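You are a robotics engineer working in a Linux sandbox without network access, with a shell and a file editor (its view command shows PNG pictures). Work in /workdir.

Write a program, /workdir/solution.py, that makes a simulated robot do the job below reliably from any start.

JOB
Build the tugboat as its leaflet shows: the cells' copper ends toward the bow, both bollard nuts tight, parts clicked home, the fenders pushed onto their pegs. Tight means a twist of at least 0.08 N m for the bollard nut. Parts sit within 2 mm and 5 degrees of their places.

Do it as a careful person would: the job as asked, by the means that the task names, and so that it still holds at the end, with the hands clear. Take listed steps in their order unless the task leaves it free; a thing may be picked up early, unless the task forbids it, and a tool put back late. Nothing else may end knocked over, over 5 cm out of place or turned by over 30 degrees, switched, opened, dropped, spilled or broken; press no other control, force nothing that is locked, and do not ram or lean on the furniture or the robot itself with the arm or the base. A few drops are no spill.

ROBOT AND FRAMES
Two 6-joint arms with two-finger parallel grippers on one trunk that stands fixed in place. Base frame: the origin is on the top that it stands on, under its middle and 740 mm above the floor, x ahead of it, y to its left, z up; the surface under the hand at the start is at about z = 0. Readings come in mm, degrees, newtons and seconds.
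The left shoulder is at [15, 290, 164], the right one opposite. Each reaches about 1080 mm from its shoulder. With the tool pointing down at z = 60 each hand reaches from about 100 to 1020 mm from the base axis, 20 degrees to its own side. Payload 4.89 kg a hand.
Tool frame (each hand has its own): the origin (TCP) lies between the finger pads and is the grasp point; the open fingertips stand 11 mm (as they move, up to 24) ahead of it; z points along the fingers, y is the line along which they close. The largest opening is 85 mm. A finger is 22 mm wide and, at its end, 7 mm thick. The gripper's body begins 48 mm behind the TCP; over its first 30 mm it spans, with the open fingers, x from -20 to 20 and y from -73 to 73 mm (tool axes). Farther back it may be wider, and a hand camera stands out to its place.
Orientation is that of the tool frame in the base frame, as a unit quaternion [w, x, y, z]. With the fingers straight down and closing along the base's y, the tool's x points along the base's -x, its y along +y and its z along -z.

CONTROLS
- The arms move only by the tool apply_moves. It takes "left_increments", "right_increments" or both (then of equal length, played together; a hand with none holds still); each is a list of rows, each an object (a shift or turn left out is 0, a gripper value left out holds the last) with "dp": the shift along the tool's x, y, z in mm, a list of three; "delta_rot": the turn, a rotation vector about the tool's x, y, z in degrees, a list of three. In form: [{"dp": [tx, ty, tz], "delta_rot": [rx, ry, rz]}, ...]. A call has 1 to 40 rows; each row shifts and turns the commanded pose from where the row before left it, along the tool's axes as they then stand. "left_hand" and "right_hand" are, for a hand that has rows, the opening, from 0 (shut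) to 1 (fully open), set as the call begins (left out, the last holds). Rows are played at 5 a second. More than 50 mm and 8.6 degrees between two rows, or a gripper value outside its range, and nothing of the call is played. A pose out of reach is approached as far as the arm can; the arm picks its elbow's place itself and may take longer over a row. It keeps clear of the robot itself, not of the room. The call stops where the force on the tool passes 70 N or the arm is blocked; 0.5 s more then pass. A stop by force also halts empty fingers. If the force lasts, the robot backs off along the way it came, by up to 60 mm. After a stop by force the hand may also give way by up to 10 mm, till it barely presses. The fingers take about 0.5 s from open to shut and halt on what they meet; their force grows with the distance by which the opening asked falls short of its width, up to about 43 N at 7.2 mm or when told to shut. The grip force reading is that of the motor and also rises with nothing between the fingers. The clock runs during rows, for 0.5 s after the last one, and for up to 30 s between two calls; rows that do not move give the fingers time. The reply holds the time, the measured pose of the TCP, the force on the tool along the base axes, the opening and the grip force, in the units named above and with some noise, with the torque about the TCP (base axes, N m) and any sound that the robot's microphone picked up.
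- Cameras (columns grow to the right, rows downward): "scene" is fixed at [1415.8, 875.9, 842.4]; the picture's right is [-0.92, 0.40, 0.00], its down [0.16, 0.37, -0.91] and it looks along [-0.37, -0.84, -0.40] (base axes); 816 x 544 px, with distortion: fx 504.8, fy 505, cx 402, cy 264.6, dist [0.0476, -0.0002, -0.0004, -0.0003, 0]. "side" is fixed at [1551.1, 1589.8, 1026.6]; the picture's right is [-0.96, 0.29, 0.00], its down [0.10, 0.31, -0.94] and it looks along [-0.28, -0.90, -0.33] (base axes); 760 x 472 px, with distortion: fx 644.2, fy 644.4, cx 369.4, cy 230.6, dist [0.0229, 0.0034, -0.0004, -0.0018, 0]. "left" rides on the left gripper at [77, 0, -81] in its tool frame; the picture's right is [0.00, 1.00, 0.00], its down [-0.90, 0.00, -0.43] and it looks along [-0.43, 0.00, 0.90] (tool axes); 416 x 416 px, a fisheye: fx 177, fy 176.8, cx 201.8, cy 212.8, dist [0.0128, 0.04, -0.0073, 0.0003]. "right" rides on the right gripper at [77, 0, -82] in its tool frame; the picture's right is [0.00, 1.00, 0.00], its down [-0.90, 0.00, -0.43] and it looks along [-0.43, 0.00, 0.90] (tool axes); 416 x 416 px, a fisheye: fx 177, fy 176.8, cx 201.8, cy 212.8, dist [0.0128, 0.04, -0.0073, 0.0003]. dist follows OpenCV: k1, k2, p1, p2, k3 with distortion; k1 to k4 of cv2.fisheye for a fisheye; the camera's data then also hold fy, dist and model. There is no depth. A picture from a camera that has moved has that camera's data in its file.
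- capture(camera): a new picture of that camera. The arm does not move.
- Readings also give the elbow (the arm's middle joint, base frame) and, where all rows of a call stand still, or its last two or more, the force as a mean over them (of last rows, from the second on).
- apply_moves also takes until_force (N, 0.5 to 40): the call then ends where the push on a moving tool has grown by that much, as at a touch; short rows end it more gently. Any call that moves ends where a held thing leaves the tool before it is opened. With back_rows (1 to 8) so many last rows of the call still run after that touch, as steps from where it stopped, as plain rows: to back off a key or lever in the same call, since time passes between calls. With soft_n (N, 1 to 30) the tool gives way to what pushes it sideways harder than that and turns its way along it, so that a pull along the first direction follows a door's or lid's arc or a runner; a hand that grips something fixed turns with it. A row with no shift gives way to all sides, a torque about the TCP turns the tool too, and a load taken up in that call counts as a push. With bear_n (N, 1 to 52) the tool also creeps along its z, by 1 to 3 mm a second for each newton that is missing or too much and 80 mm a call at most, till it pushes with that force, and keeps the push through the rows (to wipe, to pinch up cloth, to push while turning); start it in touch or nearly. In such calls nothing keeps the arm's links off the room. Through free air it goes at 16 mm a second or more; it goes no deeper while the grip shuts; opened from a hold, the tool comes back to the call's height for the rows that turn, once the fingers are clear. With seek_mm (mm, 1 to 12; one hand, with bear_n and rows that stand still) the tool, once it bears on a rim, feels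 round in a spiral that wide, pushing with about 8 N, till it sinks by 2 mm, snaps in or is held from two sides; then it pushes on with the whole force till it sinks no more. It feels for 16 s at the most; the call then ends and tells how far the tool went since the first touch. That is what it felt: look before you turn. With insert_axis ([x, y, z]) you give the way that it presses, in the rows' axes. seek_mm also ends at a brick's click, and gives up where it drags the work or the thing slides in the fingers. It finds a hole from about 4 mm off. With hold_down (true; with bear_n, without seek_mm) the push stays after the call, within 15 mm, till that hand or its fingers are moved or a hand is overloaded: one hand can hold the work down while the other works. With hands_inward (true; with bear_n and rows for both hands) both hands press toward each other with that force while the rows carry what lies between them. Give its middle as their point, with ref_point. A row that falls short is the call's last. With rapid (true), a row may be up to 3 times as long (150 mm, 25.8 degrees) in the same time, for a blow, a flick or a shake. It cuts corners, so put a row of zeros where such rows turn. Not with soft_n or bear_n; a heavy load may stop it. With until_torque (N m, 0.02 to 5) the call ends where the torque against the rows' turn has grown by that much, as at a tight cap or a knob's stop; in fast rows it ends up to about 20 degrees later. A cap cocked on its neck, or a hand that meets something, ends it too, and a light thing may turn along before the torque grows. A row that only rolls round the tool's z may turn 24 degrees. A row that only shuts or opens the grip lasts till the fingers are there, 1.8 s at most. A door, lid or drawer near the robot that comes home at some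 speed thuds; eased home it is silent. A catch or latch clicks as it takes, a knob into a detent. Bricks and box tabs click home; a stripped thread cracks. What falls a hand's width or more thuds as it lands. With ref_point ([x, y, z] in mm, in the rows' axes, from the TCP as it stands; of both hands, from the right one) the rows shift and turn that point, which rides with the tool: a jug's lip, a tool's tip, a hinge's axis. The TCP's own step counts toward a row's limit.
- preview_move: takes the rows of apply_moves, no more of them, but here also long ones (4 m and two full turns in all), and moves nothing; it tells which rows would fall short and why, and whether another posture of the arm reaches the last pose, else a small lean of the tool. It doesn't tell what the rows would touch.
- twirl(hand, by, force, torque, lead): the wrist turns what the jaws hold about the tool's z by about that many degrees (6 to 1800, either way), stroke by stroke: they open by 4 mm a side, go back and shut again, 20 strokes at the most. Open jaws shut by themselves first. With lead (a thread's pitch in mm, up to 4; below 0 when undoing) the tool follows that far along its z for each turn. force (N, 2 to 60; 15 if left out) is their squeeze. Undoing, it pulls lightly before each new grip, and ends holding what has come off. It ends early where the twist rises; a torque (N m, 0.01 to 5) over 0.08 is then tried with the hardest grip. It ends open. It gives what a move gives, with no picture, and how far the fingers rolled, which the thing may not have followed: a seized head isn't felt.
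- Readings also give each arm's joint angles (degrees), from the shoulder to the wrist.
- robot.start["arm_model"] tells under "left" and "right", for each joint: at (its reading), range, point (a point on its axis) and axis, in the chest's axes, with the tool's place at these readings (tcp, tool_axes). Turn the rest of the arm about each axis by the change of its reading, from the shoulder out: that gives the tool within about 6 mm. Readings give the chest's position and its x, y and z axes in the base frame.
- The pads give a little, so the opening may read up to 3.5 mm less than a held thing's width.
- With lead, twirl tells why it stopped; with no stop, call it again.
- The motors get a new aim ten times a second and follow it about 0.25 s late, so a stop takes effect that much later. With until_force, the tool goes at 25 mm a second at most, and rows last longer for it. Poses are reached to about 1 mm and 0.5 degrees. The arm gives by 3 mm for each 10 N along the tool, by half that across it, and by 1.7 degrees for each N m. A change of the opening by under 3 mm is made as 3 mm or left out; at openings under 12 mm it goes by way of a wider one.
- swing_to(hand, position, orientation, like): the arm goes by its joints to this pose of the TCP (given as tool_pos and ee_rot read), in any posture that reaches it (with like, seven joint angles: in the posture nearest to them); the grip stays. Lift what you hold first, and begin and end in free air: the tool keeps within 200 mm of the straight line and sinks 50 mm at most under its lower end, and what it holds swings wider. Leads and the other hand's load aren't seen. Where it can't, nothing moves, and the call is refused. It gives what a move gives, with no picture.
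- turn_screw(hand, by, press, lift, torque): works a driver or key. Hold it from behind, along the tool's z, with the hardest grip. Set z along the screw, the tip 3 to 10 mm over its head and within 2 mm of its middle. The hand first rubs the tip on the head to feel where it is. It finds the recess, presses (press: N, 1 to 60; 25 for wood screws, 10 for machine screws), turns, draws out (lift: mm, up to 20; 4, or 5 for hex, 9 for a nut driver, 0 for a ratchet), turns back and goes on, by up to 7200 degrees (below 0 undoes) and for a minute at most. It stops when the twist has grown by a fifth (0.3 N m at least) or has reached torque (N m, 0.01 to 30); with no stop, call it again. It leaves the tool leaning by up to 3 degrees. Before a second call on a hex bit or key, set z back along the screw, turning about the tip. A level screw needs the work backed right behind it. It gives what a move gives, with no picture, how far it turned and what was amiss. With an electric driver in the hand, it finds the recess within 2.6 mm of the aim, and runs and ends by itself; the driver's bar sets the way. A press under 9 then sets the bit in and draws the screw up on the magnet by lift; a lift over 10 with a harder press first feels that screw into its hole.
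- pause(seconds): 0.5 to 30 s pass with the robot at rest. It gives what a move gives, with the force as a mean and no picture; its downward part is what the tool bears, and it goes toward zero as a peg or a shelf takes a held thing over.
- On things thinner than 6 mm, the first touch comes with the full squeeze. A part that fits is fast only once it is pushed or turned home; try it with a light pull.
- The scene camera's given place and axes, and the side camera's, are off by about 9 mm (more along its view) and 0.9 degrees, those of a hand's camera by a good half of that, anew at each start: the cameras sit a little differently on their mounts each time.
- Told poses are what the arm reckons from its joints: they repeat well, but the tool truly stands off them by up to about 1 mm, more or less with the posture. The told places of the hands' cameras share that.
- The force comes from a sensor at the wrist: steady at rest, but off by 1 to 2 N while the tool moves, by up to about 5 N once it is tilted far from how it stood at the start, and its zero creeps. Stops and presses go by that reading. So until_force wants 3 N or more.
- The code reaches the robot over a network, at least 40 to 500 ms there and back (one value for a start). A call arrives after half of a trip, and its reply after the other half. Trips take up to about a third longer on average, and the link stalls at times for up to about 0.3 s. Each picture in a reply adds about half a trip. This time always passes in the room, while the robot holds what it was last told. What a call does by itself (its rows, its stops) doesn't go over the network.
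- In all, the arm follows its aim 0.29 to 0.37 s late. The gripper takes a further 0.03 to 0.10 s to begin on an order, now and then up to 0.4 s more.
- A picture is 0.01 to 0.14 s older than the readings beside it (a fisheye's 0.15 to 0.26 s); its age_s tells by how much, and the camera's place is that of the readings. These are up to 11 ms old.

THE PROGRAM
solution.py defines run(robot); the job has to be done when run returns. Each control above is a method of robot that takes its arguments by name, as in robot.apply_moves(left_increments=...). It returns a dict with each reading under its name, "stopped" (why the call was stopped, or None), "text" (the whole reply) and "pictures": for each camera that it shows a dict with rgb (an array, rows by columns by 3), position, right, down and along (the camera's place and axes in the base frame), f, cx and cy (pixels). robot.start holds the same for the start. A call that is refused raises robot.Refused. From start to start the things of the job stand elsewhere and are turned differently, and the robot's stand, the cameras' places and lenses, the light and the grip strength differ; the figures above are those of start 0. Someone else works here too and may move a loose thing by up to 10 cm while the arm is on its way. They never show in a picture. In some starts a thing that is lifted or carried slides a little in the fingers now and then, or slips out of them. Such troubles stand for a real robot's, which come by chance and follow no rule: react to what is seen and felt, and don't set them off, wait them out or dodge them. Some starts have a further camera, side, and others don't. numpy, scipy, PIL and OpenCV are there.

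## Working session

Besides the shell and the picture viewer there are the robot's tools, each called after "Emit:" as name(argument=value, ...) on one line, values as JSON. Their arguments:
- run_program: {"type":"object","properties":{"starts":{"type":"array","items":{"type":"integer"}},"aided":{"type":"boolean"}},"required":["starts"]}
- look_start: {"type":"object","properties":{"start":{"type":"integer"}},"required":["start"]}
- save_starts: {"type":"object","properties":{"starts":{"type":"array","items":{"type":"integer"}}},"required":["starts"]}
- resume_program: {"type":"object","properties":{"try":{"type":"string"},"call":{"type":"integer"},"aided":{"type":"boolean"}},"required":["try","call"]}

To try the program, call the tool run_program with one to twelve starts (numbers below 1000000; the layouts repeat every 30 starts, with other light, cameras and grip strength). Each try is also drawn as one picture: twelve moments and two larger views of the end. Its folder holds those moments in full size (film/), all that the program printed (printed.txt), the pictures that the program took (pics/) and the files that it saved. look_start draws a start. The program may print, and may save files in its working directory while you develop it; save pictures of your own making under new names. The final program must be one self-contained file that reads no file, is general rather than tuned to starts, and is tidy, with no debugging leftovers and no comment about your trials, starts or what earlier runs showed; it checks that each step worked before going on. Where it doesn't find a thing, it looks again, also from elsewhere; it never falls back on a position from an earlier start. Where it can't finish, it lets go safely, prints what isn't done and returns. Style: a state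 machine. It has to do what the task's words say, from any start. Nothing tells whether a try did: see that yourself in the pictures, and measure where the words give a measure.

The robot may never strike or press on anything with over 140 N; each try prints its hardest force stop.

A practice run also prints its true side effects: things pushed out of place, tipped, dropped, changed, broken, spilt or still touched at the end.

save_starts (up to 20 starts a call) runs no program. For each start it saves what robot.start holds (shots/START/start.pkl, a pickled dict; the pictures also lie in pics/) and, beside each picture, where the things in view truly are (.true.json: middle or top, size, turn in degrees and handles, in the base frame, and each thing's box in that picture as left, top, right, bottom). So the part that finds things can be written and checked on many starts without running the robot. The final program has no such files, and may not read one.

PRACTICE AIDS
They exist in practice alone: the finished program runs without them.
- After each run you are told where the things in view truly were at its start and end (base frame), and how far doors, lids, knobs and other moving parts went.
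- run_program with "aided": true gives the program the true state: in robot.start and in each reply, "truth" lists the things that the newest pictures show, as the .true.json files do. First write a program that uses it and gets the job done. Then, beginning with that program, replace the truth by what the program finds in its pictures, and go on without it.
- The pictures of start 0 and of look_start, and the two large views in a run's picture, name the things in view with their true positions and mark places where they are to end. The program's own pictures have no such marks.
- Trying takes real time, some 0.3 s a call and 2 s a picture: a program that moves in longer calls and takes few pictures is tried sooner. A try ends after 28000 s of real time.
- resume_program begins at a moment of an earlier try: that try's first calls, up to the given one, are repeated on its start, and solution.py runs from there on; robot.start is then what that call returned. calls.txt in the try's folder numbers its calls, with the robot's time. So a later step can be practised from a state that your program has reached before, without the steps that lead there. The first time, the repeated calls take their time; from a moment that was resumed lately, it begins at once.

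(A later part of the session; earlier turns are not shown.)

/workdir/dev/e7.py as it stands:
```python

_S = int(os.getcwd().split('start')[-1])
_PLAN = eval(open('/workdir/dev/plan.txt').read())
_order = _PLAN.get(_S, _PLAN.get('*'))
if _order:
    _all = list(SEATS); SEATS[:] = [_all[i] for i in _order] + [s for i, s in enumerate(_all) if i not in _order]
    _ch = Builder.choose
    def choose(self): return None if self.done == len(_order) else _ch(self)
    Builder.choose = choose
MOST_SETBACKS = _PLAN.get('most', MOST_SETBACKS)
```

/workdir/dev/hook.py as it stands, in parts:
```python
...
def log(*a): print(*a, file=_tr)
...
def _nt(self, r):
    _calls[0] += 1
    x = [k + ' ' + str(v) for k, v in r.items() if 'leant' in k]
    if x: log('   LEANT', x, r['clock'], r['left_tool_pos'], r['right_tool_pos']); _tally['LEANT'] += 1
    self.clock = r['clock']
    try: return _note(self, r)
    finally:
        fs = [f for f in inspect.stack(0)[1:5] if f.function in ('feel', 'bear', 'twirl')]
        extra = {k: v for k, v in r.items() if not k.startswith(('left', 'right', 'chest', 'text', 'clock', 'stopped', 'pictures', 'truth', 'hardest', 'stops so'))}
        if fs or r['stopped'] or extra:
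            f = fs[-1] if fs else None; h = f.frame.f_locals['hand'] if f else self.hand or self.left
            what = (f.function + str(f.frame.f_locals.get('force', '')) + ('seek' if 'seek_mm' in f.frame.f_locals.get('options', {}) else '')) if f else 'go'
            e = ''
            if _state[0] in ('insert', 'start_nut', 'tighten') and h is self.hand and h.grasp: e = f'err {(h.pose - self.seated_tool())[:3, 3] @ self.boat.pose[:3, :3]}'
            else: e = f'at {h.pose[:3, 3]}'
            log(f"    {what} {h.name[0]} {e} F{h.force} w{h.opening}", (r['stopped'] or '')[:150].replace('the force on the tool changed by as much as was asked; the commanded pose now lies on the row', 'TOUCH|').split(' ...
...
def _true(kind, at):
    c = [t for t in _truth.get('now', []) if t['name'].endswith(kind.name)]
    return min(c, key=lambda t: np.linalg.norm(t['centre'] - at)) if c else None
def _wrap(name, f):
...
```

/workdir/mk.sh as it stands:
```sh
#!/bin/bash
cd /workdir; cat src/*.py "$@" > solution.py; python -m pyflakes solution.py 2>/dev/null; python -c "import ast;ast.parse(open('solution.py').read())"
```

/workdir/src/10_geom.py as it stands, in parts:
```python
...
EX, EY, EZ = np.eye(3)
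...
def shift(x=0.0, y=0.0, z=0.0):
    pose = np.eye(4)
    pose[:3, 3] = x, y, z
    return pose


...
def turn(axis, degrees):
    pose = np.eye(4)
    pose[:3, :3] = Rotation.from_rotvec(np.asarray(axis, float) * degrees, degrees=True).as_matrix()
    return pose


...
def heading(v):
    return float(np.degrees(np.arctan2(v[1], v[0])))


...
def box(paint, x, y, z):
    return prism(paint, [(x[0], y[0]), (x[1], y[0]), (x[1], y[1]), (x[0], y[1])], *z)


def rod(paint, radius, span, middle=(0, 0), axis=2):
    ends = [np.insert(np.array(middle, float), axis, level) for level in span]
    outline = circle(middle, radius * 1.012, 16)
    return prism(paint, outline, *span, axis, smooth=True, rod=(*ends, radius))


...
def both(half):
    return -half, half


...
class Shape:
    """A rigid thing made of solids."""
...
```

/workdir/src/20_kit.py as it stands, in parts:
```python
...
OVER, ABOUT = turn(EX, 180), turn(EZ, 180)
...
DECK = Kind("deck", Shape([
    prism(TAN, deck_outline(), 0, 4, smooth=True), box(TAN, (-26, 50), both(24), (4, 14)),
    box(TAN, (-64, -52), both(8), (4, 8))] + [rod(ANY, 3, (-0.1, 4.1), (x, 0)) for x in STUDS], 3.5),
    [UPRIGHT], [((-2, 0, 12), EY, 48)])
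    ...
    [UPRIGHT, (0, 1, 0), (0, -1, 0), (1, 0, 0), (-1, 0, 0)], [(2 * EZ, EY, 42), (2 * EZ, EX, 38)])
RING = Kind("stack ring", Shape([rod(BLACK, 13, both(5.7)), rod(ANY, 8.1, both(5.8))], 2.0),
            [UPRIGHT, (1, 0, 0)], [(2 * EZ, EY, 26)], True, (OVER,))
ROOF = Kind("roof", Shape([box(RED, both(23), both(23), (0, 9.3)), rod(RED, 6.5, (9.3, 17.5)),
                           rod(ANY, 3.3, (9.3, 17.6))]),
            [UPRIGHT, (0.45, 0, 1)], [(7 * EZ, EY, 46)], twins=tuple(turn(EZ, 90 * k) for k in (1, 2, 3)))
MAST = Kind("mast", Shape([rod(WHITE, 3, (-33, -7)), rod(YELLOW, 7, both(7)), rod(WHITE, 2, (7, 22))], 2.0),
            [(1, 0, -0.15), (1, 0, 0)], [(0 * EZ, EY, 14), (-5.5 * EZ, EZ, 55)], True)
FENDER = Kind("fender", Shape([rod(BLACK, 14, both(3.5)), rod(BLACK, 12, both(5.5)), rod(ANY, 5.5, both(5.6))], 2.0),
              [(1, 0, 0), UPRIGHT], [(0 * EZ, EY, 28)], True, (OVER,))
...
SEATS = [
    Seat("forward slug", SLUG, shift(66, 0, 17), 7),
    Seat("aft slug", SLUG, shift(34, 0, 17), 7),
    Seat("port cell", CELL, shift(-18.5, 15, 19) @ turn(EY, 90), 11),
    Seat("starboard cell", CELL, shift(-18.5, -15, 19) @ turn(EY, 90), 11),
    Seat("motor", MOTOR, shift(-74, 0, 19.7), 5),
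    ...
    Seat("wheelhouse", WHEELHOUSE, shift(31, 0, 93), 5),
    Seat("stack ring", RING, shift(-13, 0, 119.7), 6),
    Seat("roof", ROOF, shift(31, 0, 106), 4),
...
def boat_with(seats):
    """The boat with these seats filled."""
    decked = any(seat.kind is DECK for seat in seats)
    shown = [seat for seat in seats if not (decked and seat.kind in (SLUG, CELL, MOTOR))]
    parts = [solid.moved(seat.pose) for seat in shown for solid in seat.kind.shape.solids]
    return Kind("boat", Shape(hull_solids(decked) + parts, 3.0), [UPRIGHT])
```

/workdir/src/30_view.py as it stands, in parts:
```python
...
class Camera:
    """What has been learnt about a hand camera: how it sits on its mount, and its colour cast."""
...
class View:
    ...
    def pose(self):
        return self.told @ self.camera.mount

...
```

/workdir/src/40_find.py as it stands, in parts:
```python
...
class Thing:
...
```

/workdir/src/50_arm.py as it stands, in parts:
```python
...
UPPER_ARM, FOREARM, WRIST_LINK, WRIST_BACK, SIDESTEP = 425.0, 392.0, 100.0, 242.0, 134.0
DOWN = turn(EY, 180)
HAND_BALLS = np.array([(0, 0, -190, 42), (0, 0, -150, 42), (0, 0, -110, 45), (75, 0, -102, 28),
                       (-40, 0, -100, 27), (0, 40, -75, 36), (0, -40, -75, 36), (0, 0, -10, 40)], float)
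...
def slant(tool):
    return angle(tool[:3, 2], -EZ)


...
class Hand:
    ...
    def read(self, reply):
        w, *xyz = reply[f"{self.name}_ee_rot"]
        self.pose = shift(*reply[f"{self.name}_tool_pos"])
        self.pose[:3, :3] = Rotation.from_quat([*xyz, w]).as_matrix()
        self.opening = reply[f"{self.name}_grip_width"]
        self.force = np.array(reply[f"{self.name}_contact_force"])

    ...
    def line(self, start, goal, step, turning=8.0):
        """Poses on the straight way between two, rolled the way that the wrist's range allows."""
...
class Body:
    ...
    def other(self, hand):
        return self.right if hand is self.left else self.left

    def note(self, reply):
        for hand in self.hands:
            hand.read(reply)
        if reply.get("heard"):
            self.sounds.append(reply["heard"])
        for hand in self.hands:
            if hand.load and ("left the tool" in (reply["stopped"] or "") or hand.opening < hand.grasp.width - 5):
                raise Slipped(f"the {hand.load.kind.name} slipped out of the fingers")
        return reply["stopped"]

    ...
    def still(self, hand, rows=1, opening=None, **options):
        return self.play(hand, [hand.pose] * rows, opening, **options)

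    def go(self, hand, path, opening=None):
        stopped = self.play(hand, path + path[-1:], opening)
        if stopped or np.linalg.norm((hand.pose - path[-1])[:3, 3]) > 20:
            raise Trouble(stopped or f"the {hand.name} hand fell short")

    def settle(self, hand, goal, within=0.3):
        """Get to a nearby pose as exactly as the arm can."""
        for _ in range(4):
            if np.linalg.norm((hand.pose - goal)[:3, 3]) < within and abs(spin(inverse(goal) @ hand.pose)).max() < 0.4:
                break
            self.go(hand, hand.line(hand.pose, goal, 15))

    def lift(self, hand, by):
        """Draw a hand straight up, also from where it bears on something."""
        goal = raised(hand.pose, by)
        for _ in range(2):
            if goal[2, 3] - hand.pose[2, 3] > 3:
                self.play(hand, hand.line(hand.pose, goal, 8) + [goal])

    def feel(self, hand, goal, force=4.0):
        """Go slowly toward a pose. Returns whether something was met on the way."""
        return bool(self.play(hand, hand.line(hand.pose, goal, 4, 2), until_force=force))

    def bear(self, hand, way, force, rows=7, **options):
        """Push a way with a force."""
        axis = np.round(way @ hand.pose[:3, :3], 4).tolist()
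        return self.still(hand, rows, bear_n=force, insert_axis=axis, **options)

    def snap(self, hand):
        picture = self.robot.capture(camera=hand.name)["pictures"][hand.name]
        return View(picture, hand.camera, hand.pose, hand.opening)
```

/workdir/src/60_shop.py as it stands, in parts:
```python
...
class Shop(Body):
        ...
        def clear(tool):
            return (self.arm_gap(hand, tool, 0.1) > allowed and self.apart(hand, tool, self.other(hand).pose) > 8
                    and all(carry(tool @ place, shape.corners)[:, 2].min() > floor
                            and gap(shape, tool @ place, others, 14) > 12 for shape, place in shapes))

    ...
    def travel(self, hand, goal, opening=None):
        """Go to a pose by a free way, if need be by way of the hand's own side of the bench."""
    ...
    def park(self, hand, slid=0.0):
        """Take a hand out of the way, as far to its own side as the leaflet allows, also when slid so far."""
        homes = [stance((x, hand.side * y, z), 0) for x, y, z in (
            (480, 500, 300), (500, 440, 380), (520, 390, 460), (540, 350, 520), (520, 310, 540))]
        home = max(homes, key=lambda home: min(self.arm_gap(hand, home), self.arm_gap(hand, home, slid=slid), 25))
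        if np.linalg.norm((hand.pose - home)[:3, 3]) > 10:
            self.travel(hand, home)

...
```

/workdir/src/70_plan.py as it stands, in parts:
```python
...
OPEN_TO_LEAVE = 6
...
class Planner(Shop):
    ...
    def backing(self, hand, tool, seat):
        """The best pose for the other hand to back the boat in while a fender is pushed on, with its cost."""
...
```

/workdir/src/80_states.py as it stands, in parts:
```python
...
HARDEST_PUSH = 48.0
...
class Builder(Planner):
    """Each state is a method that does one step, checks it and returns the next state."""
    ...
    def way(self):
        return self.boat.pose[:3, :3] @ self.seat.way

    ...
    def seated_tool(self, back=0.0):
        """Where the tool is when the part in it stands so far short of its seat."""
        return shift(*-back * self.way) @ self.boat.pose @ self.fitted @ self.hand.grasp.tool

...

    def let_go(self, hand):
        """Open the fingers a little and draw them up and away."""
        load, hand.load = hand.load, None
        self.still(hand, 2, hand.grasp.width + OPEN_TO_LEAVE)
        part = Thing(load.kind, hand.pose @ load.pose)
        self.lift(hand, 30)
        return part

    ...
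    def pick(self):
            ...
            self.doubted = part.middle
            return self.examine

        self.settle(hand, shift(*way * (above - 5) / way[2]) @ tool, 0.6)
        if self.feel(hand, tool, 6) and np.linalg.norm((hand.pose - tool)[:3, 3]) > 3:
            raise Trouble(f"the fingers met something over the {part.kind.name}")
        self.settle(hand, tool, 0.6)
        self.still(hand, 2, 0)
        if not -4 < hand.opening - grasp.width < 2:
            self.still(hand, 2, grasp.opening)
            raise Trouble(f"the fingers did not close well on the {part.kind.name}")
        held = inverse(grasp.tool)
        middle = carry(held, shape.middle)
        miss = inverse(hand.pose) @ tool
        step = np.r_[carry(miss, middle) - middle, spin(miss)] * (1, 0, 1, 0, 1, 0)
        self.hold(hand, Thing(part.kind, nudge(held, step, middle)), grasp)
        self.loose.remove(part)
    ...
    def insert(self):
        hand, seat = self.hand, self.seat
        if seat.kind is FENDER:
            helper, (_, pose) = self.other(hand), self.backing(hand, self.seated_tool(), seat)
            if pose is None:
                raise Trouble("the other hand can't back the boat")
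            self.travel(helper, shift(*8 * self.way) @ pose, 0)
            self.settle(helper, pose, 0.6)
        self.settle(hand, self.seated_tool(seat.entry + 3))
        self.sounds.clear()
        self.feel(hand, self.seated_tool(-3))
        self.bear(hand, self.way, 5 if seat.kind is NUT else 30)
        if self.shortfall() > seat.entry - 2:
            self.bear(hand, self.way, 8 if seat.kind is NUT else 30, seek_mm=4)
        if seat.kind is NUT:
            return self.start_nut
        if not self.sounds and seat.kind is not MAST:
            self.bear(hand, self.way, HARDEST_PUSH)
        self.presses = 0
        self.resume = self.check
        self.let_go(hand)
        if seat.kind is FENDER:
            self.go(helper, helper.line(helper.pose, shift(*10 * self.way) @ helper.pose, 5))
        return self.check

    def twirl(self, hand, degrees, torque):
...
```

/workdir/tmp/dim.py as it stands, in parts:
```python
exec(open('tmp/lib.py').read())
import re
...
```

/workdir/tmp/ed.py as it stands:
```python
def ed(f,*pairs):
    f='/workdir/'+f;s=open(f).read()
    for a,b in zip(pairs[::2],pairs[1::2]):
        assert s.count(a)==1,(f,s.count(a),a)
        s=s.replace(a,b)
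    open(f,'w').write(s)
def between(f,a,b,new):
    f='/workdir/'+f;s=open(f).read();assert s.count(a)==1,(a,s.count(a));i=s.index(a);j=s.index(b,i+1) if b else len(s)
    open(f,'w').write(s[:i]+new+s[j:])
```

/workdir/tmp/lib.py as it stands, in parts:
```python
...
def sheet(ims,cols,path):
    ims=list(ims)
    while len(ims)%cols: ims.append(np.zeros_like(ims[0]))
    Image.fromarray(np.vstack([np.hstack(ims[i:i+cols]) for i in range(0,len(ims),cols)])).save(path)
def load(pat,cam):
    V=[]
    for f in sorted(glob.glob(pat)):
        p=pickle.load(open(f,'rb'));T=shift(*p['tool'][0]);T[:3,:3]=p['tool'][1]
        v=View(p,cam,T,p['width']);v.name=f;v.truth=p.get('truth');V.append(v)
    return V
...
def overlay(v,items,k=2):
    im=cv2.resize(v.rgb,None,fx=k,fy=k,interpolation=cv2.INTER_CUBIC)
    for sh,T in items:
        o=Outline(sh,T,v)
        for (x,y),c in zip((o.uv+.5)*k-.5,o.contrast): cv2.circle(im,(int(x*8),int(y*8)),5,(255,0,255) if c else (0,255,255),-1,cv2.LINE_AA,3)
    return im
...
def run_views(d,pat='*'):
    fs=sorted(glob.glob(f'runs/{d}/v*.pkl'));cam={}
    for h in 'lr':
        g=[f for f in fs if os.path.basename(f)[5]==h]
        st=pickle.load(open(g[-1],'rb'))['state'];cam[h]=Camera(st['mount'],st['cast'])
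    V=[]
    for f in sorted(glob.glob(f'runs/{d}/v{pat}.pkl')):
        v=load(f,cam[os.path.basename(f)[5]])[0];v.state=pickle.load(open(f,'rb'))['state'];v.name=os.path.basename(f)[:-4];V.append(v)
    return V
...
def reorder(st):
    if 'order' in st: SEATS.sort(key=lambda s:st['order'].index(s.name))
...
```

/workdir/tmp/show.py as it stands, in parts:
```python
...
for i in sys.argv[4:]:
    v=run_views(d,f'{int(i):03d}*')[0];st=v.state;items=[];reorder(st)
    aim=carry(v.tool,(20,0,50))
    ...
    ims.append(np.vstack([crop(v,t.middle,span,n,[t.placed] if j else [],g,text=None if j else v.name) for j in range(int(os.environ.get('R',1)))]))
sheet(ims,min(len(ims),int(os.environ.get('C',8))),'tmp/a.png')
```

```bash
cd /workdir && python3 - <<'E'
exec(open('tmp/ed.py').read())
ed('src/20_kit.py',"""Shape([box(RED, both(23), both(23), (0, 9.3)), rod(RED, 6.5, (9.3, 17.5)),
                           rod(ANY, 3.3, (9.3, 17.6))]),""","""Shape([box(RED, both(23.8), both(23.8), (0, 9)), rod(RED, 6.1, (9, 17)),
                           rod(ANY, 3.3, (9, 17.1))]),""","[(7 * EZ, EY, 46)]","[(7 * EZ, EY, 48)]",
"rod(BLACK, 13, both(5.7)), rod(ANY, 8.1, both(5.8))","rod(BLACK, 13.3, both(5.5)), rod(ANY, 8, both(5.6))","[(2 * EZ, EY, 26)], True, (OVER,))\nROOF","[(2 * EZ, EY, 27)], True, (OVER,))\nROOF",
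"shift(-13, 0, 119.7)","shift(-13, 0, 119.5)","rod(WHITE, 2, (7, 22))","rod(WHITE, 2, (7, 22.8))","(-5.5 * EZ, EZ, 55)","(-5 * EZ, EZ, 56)")
ed('src/50_arm.py',"hand.opening < hand.grasp.width - 5","hand.opening < 0.7 * hand.grasp.width")
ed('src/80_states.py',"if not -4 < hand.opening - grasp.width < 2:","if not -(7 if part.kind is FENDER else 4) < hand.opening - grasp.width < 2.5:")
p=eval(open('/workdir/dev/plan.txt').read());p['most']=3;open('/workdir/dev/plan.txt','w').write(repr(p))
E
./mk.sh dev/hook.py dev/e7.py
```

```text
(no output)
```

Emit:
resume_program(try="015_start13", call=125, aided=true)

```text
start 13: the program ran to its end; ended at 592 s after 127 calls; force stops 0; side effects: none; picture: runs/018_start13/film.png
truly, at the start (base frame, mm): ballast slug middle [584.0, -176.0, 20.0], turned 88.0 degrees; ballast slug middle [508.0, -353.0, 10.0], turned 172.0 degrees; tugboat deck middle [610.0, -10.0, 26.0], turned 90.0 degrees; tire fender middle [459.0, -266.0, 27.0], turned 90.0 degrees; tire fender middle [459.0, -206.0, 27.0], turned 90.0 degrees; tire fender middle [411.0, -266.0, 27.0], turned 90.0 degrees; tire fender middle [411.0, -206.0, 27.0], turned 90.0 degrees; boat motor middle [371.0, -351.0, 10.0], turned 8.0 degrees; green cell middle [632.0, -250.0, 16.0], turned 179.0 degrees; green cell middle [642.0, -311.0, 16.0], turned 73.0 degrees; bollard nut middle [593.0, 301.0, 18.0], turned 81.0 degrees; bollard nut middle [437.0, 309.0, 18.0], turned -18.0 degrees; tugboat cabin middle [426.0, 245.0, 29.0], turned 2.0 degrees; tow winch middle [633.0, 262.0, 19.0], turned -76.0 degrees; wheelhouse middle [508.0, 162.0, 26.0], turned 90.0 degrees; smokestack middle [650.0, 345.0, 13.0], turned 95.0 degrees
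truly, at the end (base frame, mm): ballast slug middle [584.0, -176.0, 20.0], turned 88.0 degrees; ballast slug middle [508.0, -353.0, 10.0], turned 172.0 degrees; tugboat deck middle [416.0, 59.0, 58.0], turned 39.0 degrees; tire fender middle [521.0, -156.0, 23.0], turned 88.0 degrees; tire fender middle [459.0, -206.0, 27.0], turned 90.0 degrees; tire fender middle [461.0, 28.0, 36.0], turned -141.0 degrees; tire fender middle [411.0, -206.0, 27.0], turned 90.0 degrees; boat motor middle [371.0, -351.0, 10.0], turned 8.0 degrees; green cell middle [632.0, -250.0, 16.0], turned 179.0 degrees; green cell middle [642.0, -311.0, 16.0], turned 73.0 degrees; bollard nut middle [593.0, 301.0, 18.0], turned 81.0 degrees; bollard nut middle [437.0, 309.0, 18.0], turned -18.0 degrees; tugboat cabin middle [426.0, 245.0, 29.0], turned 2.0 degrees; tow winch middle [633.0, 262.0, 19.0], turned -76.0 degrees; wheelhouse middle [508.0, 162.0, 26.0], turned 90.0 degrees; smokestack middle [650.0, 345.0, 13.0], turned 95.0 degrees
Not fitted: aft starboard fender, forward port fender, aft port fender, winch, forward slug, aft slug, port cell, starboard cell, motor, bow nut, stern nut, cabin, smokestack, wheelhouse, stack ring, roof, mast
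troubles {} MB 181
```

```bash
cd /workdir && cat runs/018_start13/trace.txt; echo /workdir/runs/015_start5/c0187_3.st > dev/resume.txt
```

```text
== 1 forward starboard fender call 125 t0
  examine>pick v0 cpu4 fender [ 411.7 -266.7   27.6] up [-1.0, -0.0, 0.01] dtrue [-0.7  0.7 -0.6] tilt 90
    feel6 r at [ 402.3 -267.1   47.4] F[0.9 0.  0.1] w40.0  
    grip 0 -> w24.0 at [ 401.3 -266.7   47.8] F[0.1 0.  2.7]
  pick>route v3 cpu13 r tilt 8 yaw 0 load [-7.3  0.  21.4] ry [ 0. 97.  0.]
  align>insert v5 cpu1 r tilt 8 yaw -180 load [-7.3  0.  21.4] slip 0.16/0.66 [-1.8  0.   1.1] [ 0.  -6.1  0. ] boat [460.4 -11.6] 89.6 dtrue [ 0.  -0.2  0.2]
    feel4.0 r err [ -0.6 -12.3   0.8] F[ 0.1  1.4 -0.4] w27.2 row 4 (right hand): TOUCH 
    bear30 r err [-0.3  7.2  3.2] F[22.3  0.3  2.2] w27.6  
    bear48.0 r err [-0.9 15.9  7.5] F[43.   0.3  4.6] w27.6  
  insert>check v7 cpu0 
  check>tick_off v7 cpu1 off [-0.   0.9 -0.4] ang 1.2 share 0.75 true [-0.   2.4 -0.5]
== 2 aft starboard fender call 166 t327
  examine>pick v9 cpu4 fender [ 459.6 -266.5   27.7] up [-1.0, -0.04, 0.01] dtrue [-0.6  0.5 -0.7] tilt 90
    feel6 r at [ 459.5 -265.9   46.8] F[0.2 1.  0.8] w40.0  
    grip 0 -> w24.0 at [ 459.  -266.8   47. ] F[0.6 1.  0.8]
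  pick>route v12 cpu45 r tilt 1 yaw -0 load [-0.3  0.  19.4] ry [ 127.   -0. -128.]
    feel3.5 r at [ 521.1 -162.    43. ] F[0.6 1.3 1.1] w23.6 row 6 (right hand): TOUCH 
  lay_down>examine v14 cpu0 
  examine>pick v14 cpu3 fender [ 520.1 -159.5   23.2] up [-1.0, -0.0, -0.0] dtrue [-1.1  0.5 -0.2] tilt 90
    feel6 r at [ 520.  -159.1   36.3] F[-0.3  1.2  0.5] w40.4  
    grip 0 -> w22.8 at [ 520.  -159.1   36.3] F[-0.3  0.9  1.1]
  pick>route v17 cpu44 r tilt 0 yaw 29 load [-0.   0.  13.1] ry [ -0. -90.  -0.]
    feel3.5 r at [ 521.1 -156.6   36.3] F[0.9 1.2 0.8] w22.8 row 6 (right hand): TOUCH 
  lay_down>examine v19 cpu0 
  examine>pick v19 cpu3 fender [ 521.3 -156.8   23.2] up [-1.0, -0.0, 0.0] dtrue [-0.3 -0.2 -0.2] tilt 90
    feel6 r at [ 522.  -156.4   35.6] F[0.4 1.  0. ] w40.0  
    grip 0 -> w23.2 at [ 521.9 -156.6   36.4] F[-0.3  0.9  0.2]
  pick>route v22 cpu44 r tilt 0 yaw 0 load [ 0.4  0.  13.2] ry [ 127.    0. -127.]
    feel3.5 r at [ 520.7 -156.6   36.2] F[0.5 1.1 1. ] w23.2 row 6 (right hand): TOUCH 
  lay_down>examine v24 cpu0 
  examine>pick v24 cpu3 fender [ 520.6 -156.8   23.2] up [-1.0, 0.0, -0.0] dtrue [-0.6  0.8 -0.2] tilt 90
    feel6 r at [ 520.8 -157.7   36.6] F[-0.3  0.9  1.7] w40.4  
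    grip 0 -> w23.2 at [ 521.1 -157.1   36.4] F[-0.3  0.4  1. ]
  pick>route v27 cpu44 r tilt 0 yaw 180 load [-0.4  0.  13.2] ry [  0. -90.   0.]
    feel3.5 r at [ 520.2 -155.9   36.4] F[0.5 1.1 1.1] w23.2 row 6 (right hand): TOUCH 
  lay_down>examine v29 cpu0 
  set_down>None v29 cpu0 
  put_leaflet_back>None v29 cpu0 leaflet [318.6 -94.9] -3.3
  withdraw>None v29 cpu0 
```

View /workdir/runs/018_start13/film.png

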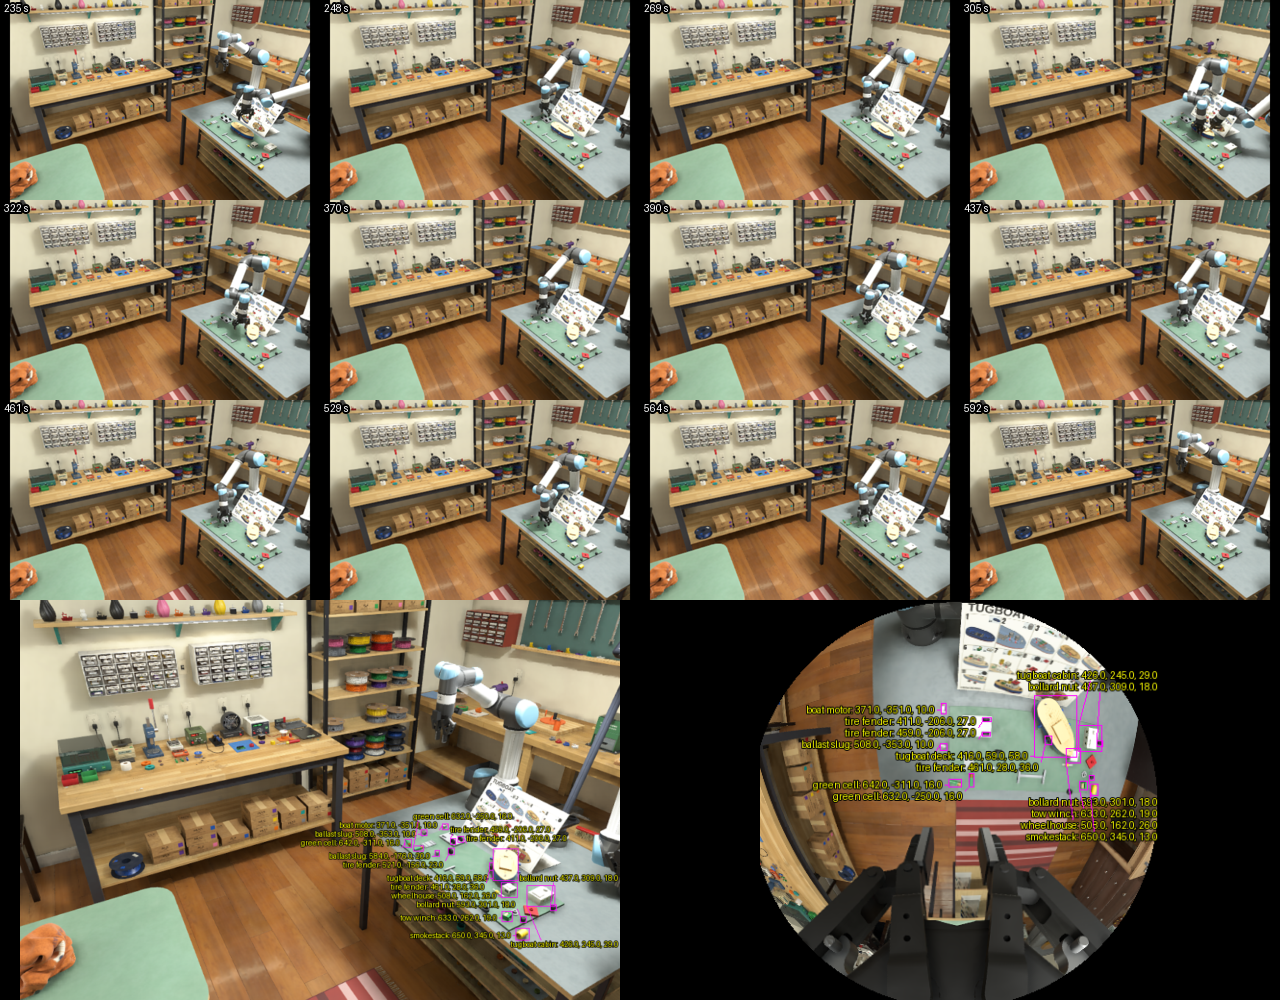

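```bash
cd /workdir && export OMP_NUM_THREADS=1 OPENBLAS_NUM_THREADS=1 && cat > tmp/full.py <<'E'
exec(open('tmp/lib.py').read())
d=sys.argv[1];ims=[]
for i in sys.argv[2:]:
    v=run_views(d,f'{int(i):03d}*')[0];st=v.state;reorder(st)
    print(v.name,'boat',st['boat'][:2,3],round(heading(st['boat'][:2,0]),1),'tool',v.tool[:3,3],[(t['centre'],t['yaw']) for t in v.truth or [] if 'deck' in t['name']])
    im=overlay(v,[(boat_with(SEATS[:st['done']]).shape,st['boat'])] if os.environ.get('O') else [],1);cv2.putText(im,v.name,(2,12),0,0.42,(255,255,0),1,cv2.LINE_AA);ims.append(im)
sheet(ims,min(len(ims),int(os.environ.get('C',4))),'tmp/a.png')
E
python3 tmp/full.py 018_start13 5 6 7 8; ls runs/018_start13/film; sed -n 150,166p runs/018_start13/calls.txt
```

```text
00_235s.png
01_248s.png
02_269s.png
03_305s.png
04_322s.png
05_370s.png
06_390s.png
07_437s.png
08_461s.png
09_529s.png
10_564s.png
11_592s.png
150 297.4 s apply_moves
151 298.6 s apply_moves
152 299.9 s apply_moves
153 301.1 s apply_moves
154 302.4 s apply_moves
155 304.6 s apply_moves
156 306.8 s apply_moves
157 308.4 s apply_moves
158 310.2 s apply_moves
159 311.7 s apply_moves
160 313.1 s apply_moves
161 316.5 s apply_moves
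162 317.8 s apply_moves
163 322.0 s apply_moves
164 322.1 s capture
165 326.8 s apply_moves
166 326.9 s captureTraceback (most recent call last):
  File "/workdir/tmp/full.py", line 4, in <module>
    v=run_views(d,f'{int(i):03d}*')[0];st=v.state;reorder(st)
      ~~~~~~~~~^^^^^^^^^^^^^^^^^^^^
  File "<string>", line 40, in run_views
IndexError: list index out of range
```

View /workdir/tmp/a.png

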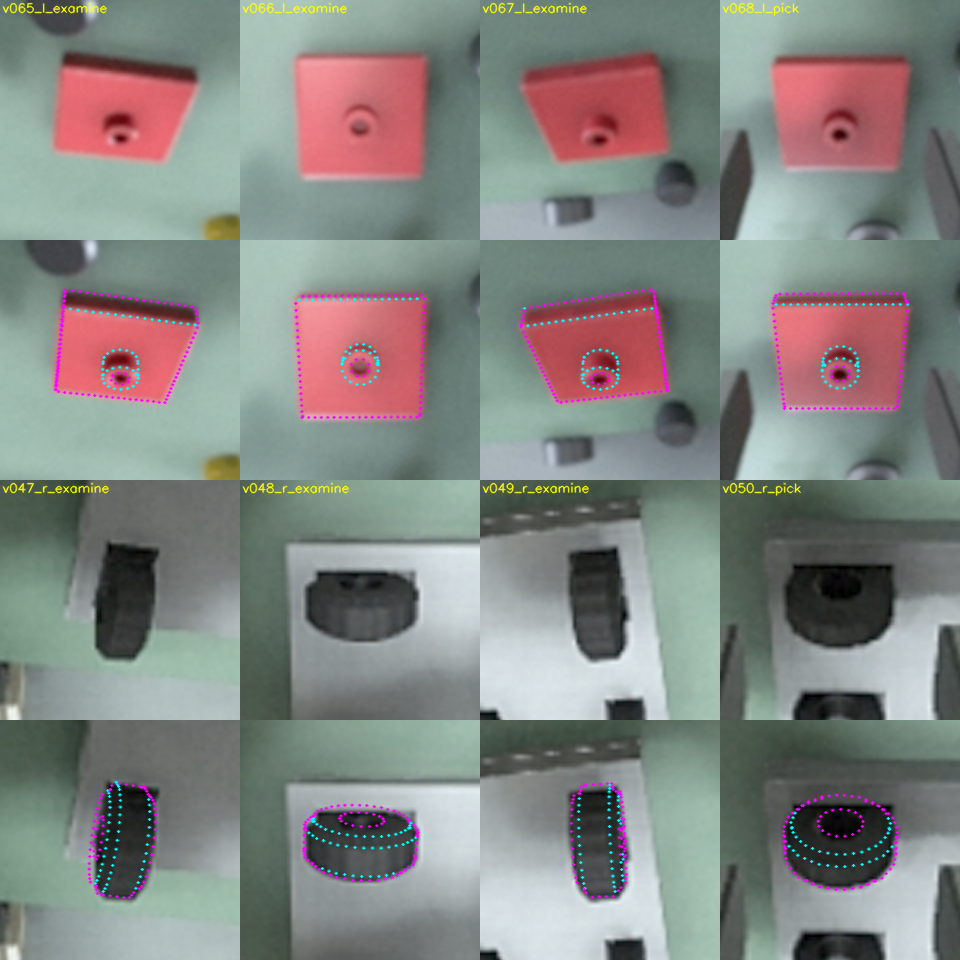

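```bash
cd /workdir && export OMP_NUM_THREADS=1 OPENBLAS_NUM_THREADS=1 && python3 - <<'E'
exec(open('tmp/ed.py').read())
ed('tmp/lib.py',"""    for h in 'lr':
        g=[f for f in fs if os.path.basename(f)[5]==h]
        st=pickle.load(open(g[-1],'rb'))['state'];cam[h]=Camera(st['mount'],st['cast'])""","""    for h in 'lr':
        g=[f for f in fs if os.path.basename(f)[5]==h]
        if g: st=pickle.load(open(g[-1],'rb'))['state'];cam[h]=Camera(st['mount'],st['cast'])""")
E
python3 tmp/full.py 018_start13 5 6 7 8
```

```text
v005_r_align boat [459.17 -11.21] 90.0 tool [545.4   3.9 102.2] [([459.0, -11.0, 58.0], 90.0)]
v006_r_align boat [459.32 -12.19] 90.3 tool [545.1   2.9  56.5] [([459.0, -11.0, 58.0], 90.0)]
v007_r_check boat [460.36 -11.6 ] 89.6 tool [513.7   3.6  92.5] [([416.0, 59.0, 58.0], 39.0)]
v008_r_check boat [460.36 -11.6 ] 89.6 tool [513.3   3.9  92.7] [([416.0, 59.0, 58.0], 39.0)]
```

View /workdir/tmp/a.png

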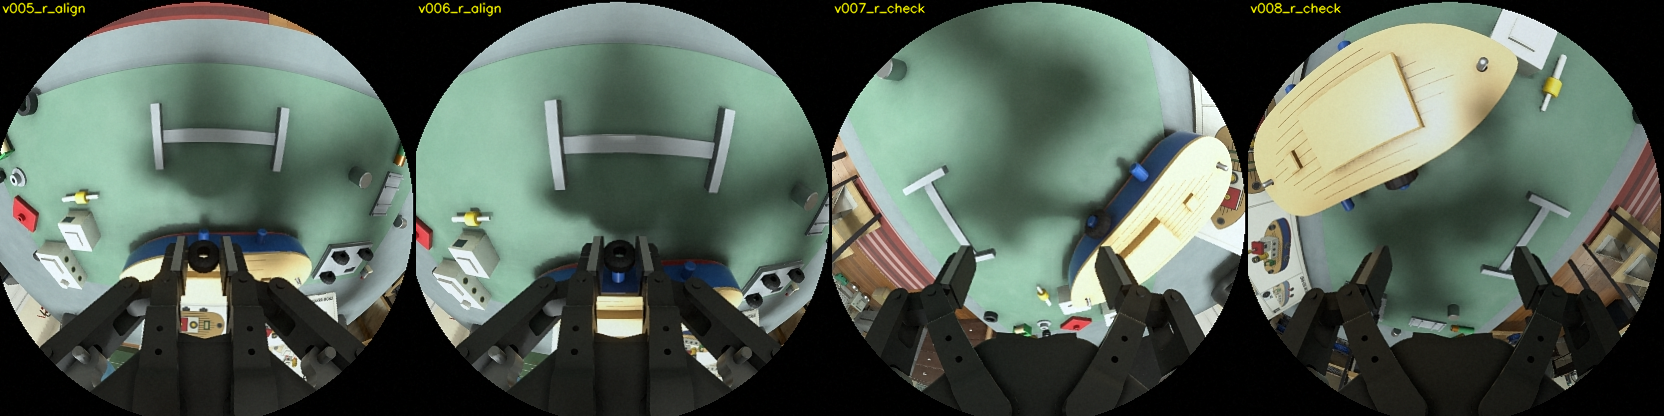

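```bash
cd /workdir && cat > dev/e8.py <<'E'

def _probe(self, label):
    h, g = self.hand, self.other(self.hand)
    self.snap(h); self.snap(g)
    d = _true(DECK, self.boat.pose[:3, 3]); f = _true(FENDER, (self.boat.pose @ self.seat.pose)[:3, 3])
    log(f'  P {label} hand {h.pose[:3, 3]} tilt {slant(h.pose):.1f} F{h.force} w{h.opening} | helper {g.pose[:3, 3]} tilt {slant(g.pose):.1f} F{g.force} | deck {d and (d["centre"], d["yaw"], d["tilt"])} fender {f and (f["centre"], f["yaw"], f["tilt"])}')
def insert(self):
    hand, seat = self.hand, self.seat
    helper, (_, pose) = self.other(hand), self.backing(hand, self.seated_tool(), seat)
    self.travel(helper, shift(*8 * self.way) @ pose, 0)
    self.settle(helper, pose, 0.6)
    self.settle(hand, self.seated_tool(seat.entry + 3))
    _probe(self, 'before')
    self.feel(hand, self.seated_tool(-3))
    _probe(self, 'felt')
    for f in (5, 10, 15, 20, 30, 2):
        self.bear(hand, self.way, f)
        _probe(self, f'bear{f}')
    self.presses = 0
    self.resume = self.check
    self.let_go(hand)
    _probe(self, 'let go')
    self.go(helper, helper.line(helper.pose, shift(*10 * self.way) @ helper.pose, 5))
    _probe(self, 'helper back')
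    self.park(helper)
    _probe(self, 'parked')
    return None
Builder.insert = _wrap('insert', insert)
E
./mk.sh dev/hook.py dev/e7.py dev/e8.py; echo /workdir/runs/015_start13/c0125_1.st > dev/resume.txt
```

```text
(no output)
```

Emit:
resume_program(try="015_start13", call=125, aided=true)

```text
start 13: the program ran to its end; ended at 339 s after 64 calls; force stops 0; side effects: none; picture: runs/019_start13/film.png
truly, at the start (base frame, mm): ballast slug middle [584.0, -176.0, 20.0], turned 88.0 degrees; ballast slug middle [508.0, -353.0, 10.0], turned 172.0 degrees; tugboat deck middle [610.0, -10.0, 26.0], turned 90.0 degrees; tire fender middle [459.0, -266.0, 27.0], turned 90.0 degrees; tire fender middle [459.0, -206.0, 27.0], turned 90.0 degrees; tire fender middle [411.0, -266.0, 27.0], turned 90.0 degrees; tire fender middle [411.0, -206.0, 27.0], turned 90.0 degrees; boat motor middle [371.0, -351.0, 10.0], turned 8.0 degrees; green cell middle [632.0, -250.0, 16.0], turned 179.0 degrees; green cell middle [642.0, -311.0, 16.0], turned 73.0 degrees; bollard nut middle [593.0, 301.0, 18.0], turned 81.0 degrees; bollard nut middle [437.0, 309.0, 18.0], turned -18.0 degrees; tugboat cabin middle [426.0, 245.0, 29.0], turned 2.0 degrees; tow winch middle [633.0, 262.0, 19.0], turned -76.0 degrees; wheelhouse middle [508.0, 162.0, 26.0], turned 90.0 degrees; smokestack middle [650.0, 345.0, 13.0], turned 95.0 degrees
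truly, at the end (base frame, mm): ballast slug middle [584.0, -176.0, 20.0], turned 88.0 degrees; ballast slug middle [508.0, -353.0, 10.0], turned 172.0 degrees; tugboat deck middle [458.0, -11.0, 58.0], turned 89.0 degrees; tire fender middle [459.0, -266.0, 27.0], turned 90.0 degrees; tire fender middle [459.0, -206.0, 27.0], turned 90.0 degrees; tire fender middle [511.0, 4.0, 36.0], turned -91.0 degrees; tire fender middle [411.0, -206.0, 27.0], turned 90.0 degrees; boat motor middle [371.0, -351.0, 10.0], turned 8.0 degrees; green cell middle [632.0, -250.0, 16.0], turned 179.0 degrees; green cell middle [642.0, -311.0, 16.0], turned 73.0 degrees; bollard nut middle [593.0, 301.0, 18.0], turned 81.0 degrees; bollard nut middle [437.0, 309.0, 18.0], turned -18.0 degrees; tugboat cabin middle [426.0, 245.0, 29.0], turned 2.0 degrees; tow winch middle [633.0, 262.0, 19.0], turned -76.0 degrees; wheelhouse middle [508.0, 162.0, 26.0], turned 90.0 degrees; smokestack middle [650.0, 345.0, 13.0], turned 95.0 degrees
Not fitted: forward starboard fender, aft starboard fender, forward port fender, aft port fender, winch, forward slug, aft slug, port cell, starboard cell, motor, bow nut, stern nut, cabin, smokestack, wheelhouse, stack ring, roof, mast
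troubles {} MB 165
```

```bash
cd /workdir && grep -v "^    " runs/019_start13/trace.txt
```

```text
== 1 forward starboard fender call 125 t0
  examine>pick v0 cpu4 fender [ 411.8 -266.7   27.3] up [-1.0, 0.04, -0.01] dtrue [-0.8  0.7 -0.3] tilt 90
  pick>route v3 cpu12 r tilt 8 yaw 0 load [-6.2  0.  21.1] ry [ 0. 97.  0.]
  align>insert v5 cpu0 r tilt 7 yaw -180 load [-6.2  0.  21.1] slip 0.18/0.61 [-1.1  0.   0.6] [ 0.  -4.3 -0. ] boat [460.1 -11.9] 89.9 dtrue [-0.3  0.4  0.8]
  P before hand [539.4   3.4  56.6] tilt 7.5 F[0.2 1.5 0.1] w24.0 | helper [384.1  11.1  57.2] tilt 20.4 F[-0.2  0.1 -0.6] | deck ([460.0, -11.0, 58.0], 90.0, 0) fender ([530.0, 3.0, 36.0], -90.0, 90)
  P felt hand [533.9   2.5  57.2] tilt 7.2 F[ 0.1  0.6 -0.7] w27.2 | helper [382.9  10.7  57. ] tilt 20.4 F[-0.4  0.4 -0.4] | deck ([459.0, -11.0, 58.0], 90.0, 0) fender ([525.0, 3.0, 36.0], -91.0, 91)
  P bear5 hand [524.2   2.9  56.4] tilt 7.2 F[0.2 0.8 0.1] w27.6 | helper [382.8  10.9  57.2] tilt 20.4 F[-0.3  0.3 -0.3] | deck ([459.0, -11.0, 58.0], 90.0, 0) fender ([515.0, 3.0, 36.0], -91.0, 91)
  P bear10 hand [519.6   2.7  58.1] tilt 6.8 F[8.4 1.4 0.3] w27.6 | helper [380.8  11.3  56.7] tilt 20.3 F[-6.6  0.6  0.1] | deck ([456.0, -11.0, 59.0], 90.0, 1) fender ([510.0, 3.0, 38.0], -90.0, 91)
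  P bear15 hand [518.1   2.9  58.8] tilt 6.4 F[13.7  1.7  0.4] w27.6 | helper [379.8  11.3  56.6] tilt 20.3 F[-10.8   0.9   1. ] | deck ([454.0, -11.0, 59.0], 90.0, 1) fender ([509.0, 3.0, 38.0], -90.0, 91)
  P bear20 hand [516.3   2.6  59.1] tilt 6.0 F[19.   0.8  0.7] w27.6 | helper [378.2  11.1  56.5] tilt 20.2 F[-15.    0.9   1.2] | deck ([453.0, -11.0, 59.0], 90.0, 2) fender ([507.0, 3.0, 39.0], -91.0, 92)
  P bear30 hand [513.    2.5  61. ] tilt 5.2 F[27.6  1.3  1.5] w27.6 | helper [375.6  11.3  56. ] tilt 20.1 F[-23.7   0.9   2.2] | deck ([449.0, -11.0, 60.0], 89.0, 3) fender ([504.0, 3.0, 40.0], -91.0, 93)
  P bear2 hand [518.9   3.1  57.2] tilt 6.8 F[ 6.2  0.  -1.3] w27.6 | helper [380.2  11.3  56.7] tilt 20.3 F[-8.6  0.8  0.3] | deck ([455.0, -11.0, 58.0], 90.0, 1) fender ([510.0, 3.0, 37.0], -91.0, 91)
  P let go hand [517.3   2.8  86.1] tilt 7.0 F[ 2.   1.7 -0.4] w34.4 | helper [382.9  11.1  57.2] tilt 20.4 F[-1.3  0.1 -0.5] | deck ([454.0, -11.0, 64.0], 89.0, 10) fender ([511.0, 3.0, 51.0], -91.0, 100)
  P helper back hand [517.2   2.5  86. ] tilt 7.1 F[ 1.3  0.3 -0.2] w34.4 | helper [373.3  11.4  57.2] tilt 20.4 F[ 0.3  0.2 -0.5] | deck ([454.0, -11.0, 64.0], 89.0, 9) fender ([511.0, 3.0, 50.0], -90.0, 99)
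  P parked hand [517.2   2.7  86. ] tilt 7.1 F[ 0.1  0.4 -0.4] w34.4 | helper [481.6 499.8 299.4] tilt 0.3 F[-1.  -0.5 -0.4] | deck ([458.0, -11.0, 58.0], 89.0, 0) fender ([511.0, 4.0, 36.0], -91.0, 90)
  insert>None v7 cpu1 
  set_down>None v29 cpu0 
  put_leaflet_back>None v29 cpu0 leaflet [318.6 -94.9] -3.3
  withdraw>None v29 cpu0 
```

```bash
cd /workdir && python3 - <<'E'
exec(open('tmp/ed.py').read())
ed('src/50_arm.py','''    def snap(self, hand):''','''    def ease(self, hand, way, zero):
        """Take a push off again, so that the arm doesn't spring when the fingers open."""
        for _ in range(3):
            push = (zero - hand.force) @ way
            if push > 4:
                self.go(hand, hand.line(hand.pose, shift(*-GIVE * push * way) @ hand.pose, 4))

    def snap(self, hand):''','''DOWN = turn(EY, 180)
''','''GIVE = 0.27
DOWN = turn(EY, 180)
''')
ed('src/80_states.py','''    def let_go(self, hand):
        """Open the fingers a little and draw them up and away."""
        load, hand.load = hand.load, None
        self.still(hand, 2, hand.grasp.width + OPEN_TO_LEAVE)
        part = Thing(load.kind, hand.pose @ load.pose)
        self.lift(hand, 30)
''','''    def let_go(self, hand, way=-EZ):
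        """Open the fingers a little and draw them away, first back along the way that they came."""
        load, hand.load = hand.load, None
        self.still(hand, 2, hand.grasp.width + OPEN_TO_LEAVE)
        part = Thing(load.kind, hand.pose @ load.pose)
        if way[2] > -0.5:
            self.go(hand, hand.line(hand.pose, shift(*-16 * way) @ hand.pose, 5))
        self.lift(hand, 30)
''','''        self.sounds.clear()
        self.feel(hand, self.seated_tool(-3))
''','''        self.sounds.clear()
        zero = hand.force
        self.feel(hand, self.seated_tool(-3))
''','''        if not self.sounds and seat.kind is not MAST:
            self.bear(hand, self.way, HARDEST_PUSH)
        self.presses = 0
        self.resume = self.check
        self.let_go(hand)
        if seat.kind is FENDER:
            self.go(helper, helper.line(helper.pose, shift(*10 * self.way) @ helper.pose, 5))
        return self.check
''','''        if not self.sounds and seat.kind not in (MAST, FENDER):
            self.bear(hand, self.way, HARDEST_PUSH)
        self.ease(hand, self.way, zero)
        if seat.kind is FENDER:
            self.go(helper, helper.line(helper.pose, shift(*12 * self.way) @ helper.pose, 5))
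        self.presses, self.resume = 0, self.check
        self.let_go(hand, self.way)
        return self.check
''')
ed('dev/hook.py',"('feel', 'bear', 'twirl')","('feel', 'bear', 'twirl', 'ease')")
E
./mk.sh dev/hook.py dev/e7.py; echo /workdir/runs/015_start5/c0187_3.st > dev/resume.txt
```

```text
(no output)
```

Emit:
resume_program(try="015_start5", call=187, aided=true)

```text
start 5: the program ran to its end; ended at 757 s after 247 calls; force stops 0; side effects: none; picture: runs/020_start5/film.png
truly, at the start (base frame, mm): ballast slug middle [657.0, -156.0, 20.0], turned 77.0 degrees; ballast slug middle [622.0, -322.0, 20.0], turned 171.0 degrees; tugboat deck middle [610.0, -10.0, 26.0], turned 90.0 degrees; tire fender middle [459.0, -266.0, 27.0], turned 90.0 degrees; tire fender middle [459.0, -206.0, 27.0], turned 90.0 degrees; tire fender middle [411.0, -266.0, 27.0], turned 90.0 degrees; tire fender middle [411.0, -206.0, 27.0], turned 90.0 degrees; boat motor middle [509.0, -176.0, 17.0], turned 96.0 degrees; green cell middle [681.0, -340.0, 7.0], turned 51.0 degrees; green cell middle [465.0, -328.0, 16.0], turned -164.0 degrees; bollard nut middle [483.0, 291.0, 18.0], turned 92.0 degrees; bollard nut middle [665.0, 238.0, 18.0], turned 24.0 degrees; tugboat cabin middle [420.0, 205.0, 29.0], turned 90.0 degrees; tow winch middle [693.0, 147.0, 10.0], turned 23.0 degrees; wheelhouse middle [493.0, 160.0, 26.0], turned -45.0 degrees; smokestack middle [585.0, 153.0, 31.0], turned 90.0 degrees
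truly, at the end (base frame, mm): ballast slug middle [657.0, -156.0, 20.0], turned 77.0 degrees; ballast slug middle [622.0, -322.0, 20.0], turned 171.0 degrees; tugboat deck middle [496.0, -5.0, 58.0], turned 63.0 degrees; tire fender middle [459.0, -266.0, 27.0], turned 90.0 degrees; tire fender middle [459.0, -206.0, 27.0], turned 90.0 degrees; tire fender middle [411.0, -266.0, 27.0], turned 90.0 degrees; tire fender middle [553.0, -17.0, 36.0], turned -117.0 degrees; boat motor middle [509.0, -176.0, 17.0], turned 96.0 degrees; green cell middle [681.0, -340.0, 7.0], turned 51.0 degrees; green cell middle [465.0, -328.0, 16.0], turned -164.0 degrees; bollard nut middle [483.0, 291.0, 18.0], turned 92.0 degrees; bollard nut middle [665.0, 238.0, 18.0], turned 24.0 degrees; tugboat cabin middle [502.0, 5.0, 75.0], turned 63.0 degrees; tow winch middle [693.0, 147.0, 10.0], turned 23.0 degrees; wheelhouse middle [511.0, 22.0, 102.0], turned 63.0 degrees; smokestack middle [490.0, -17.0, 107.0], turned 112.0 degrees
Not fitted: forward starboard fender, aft starboard fender, forward slug, aft slug, port cell, starboard cell, motor, bow nut, stern nut, winch, forward port fender, aft port fender
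troubles {} MB 247
```

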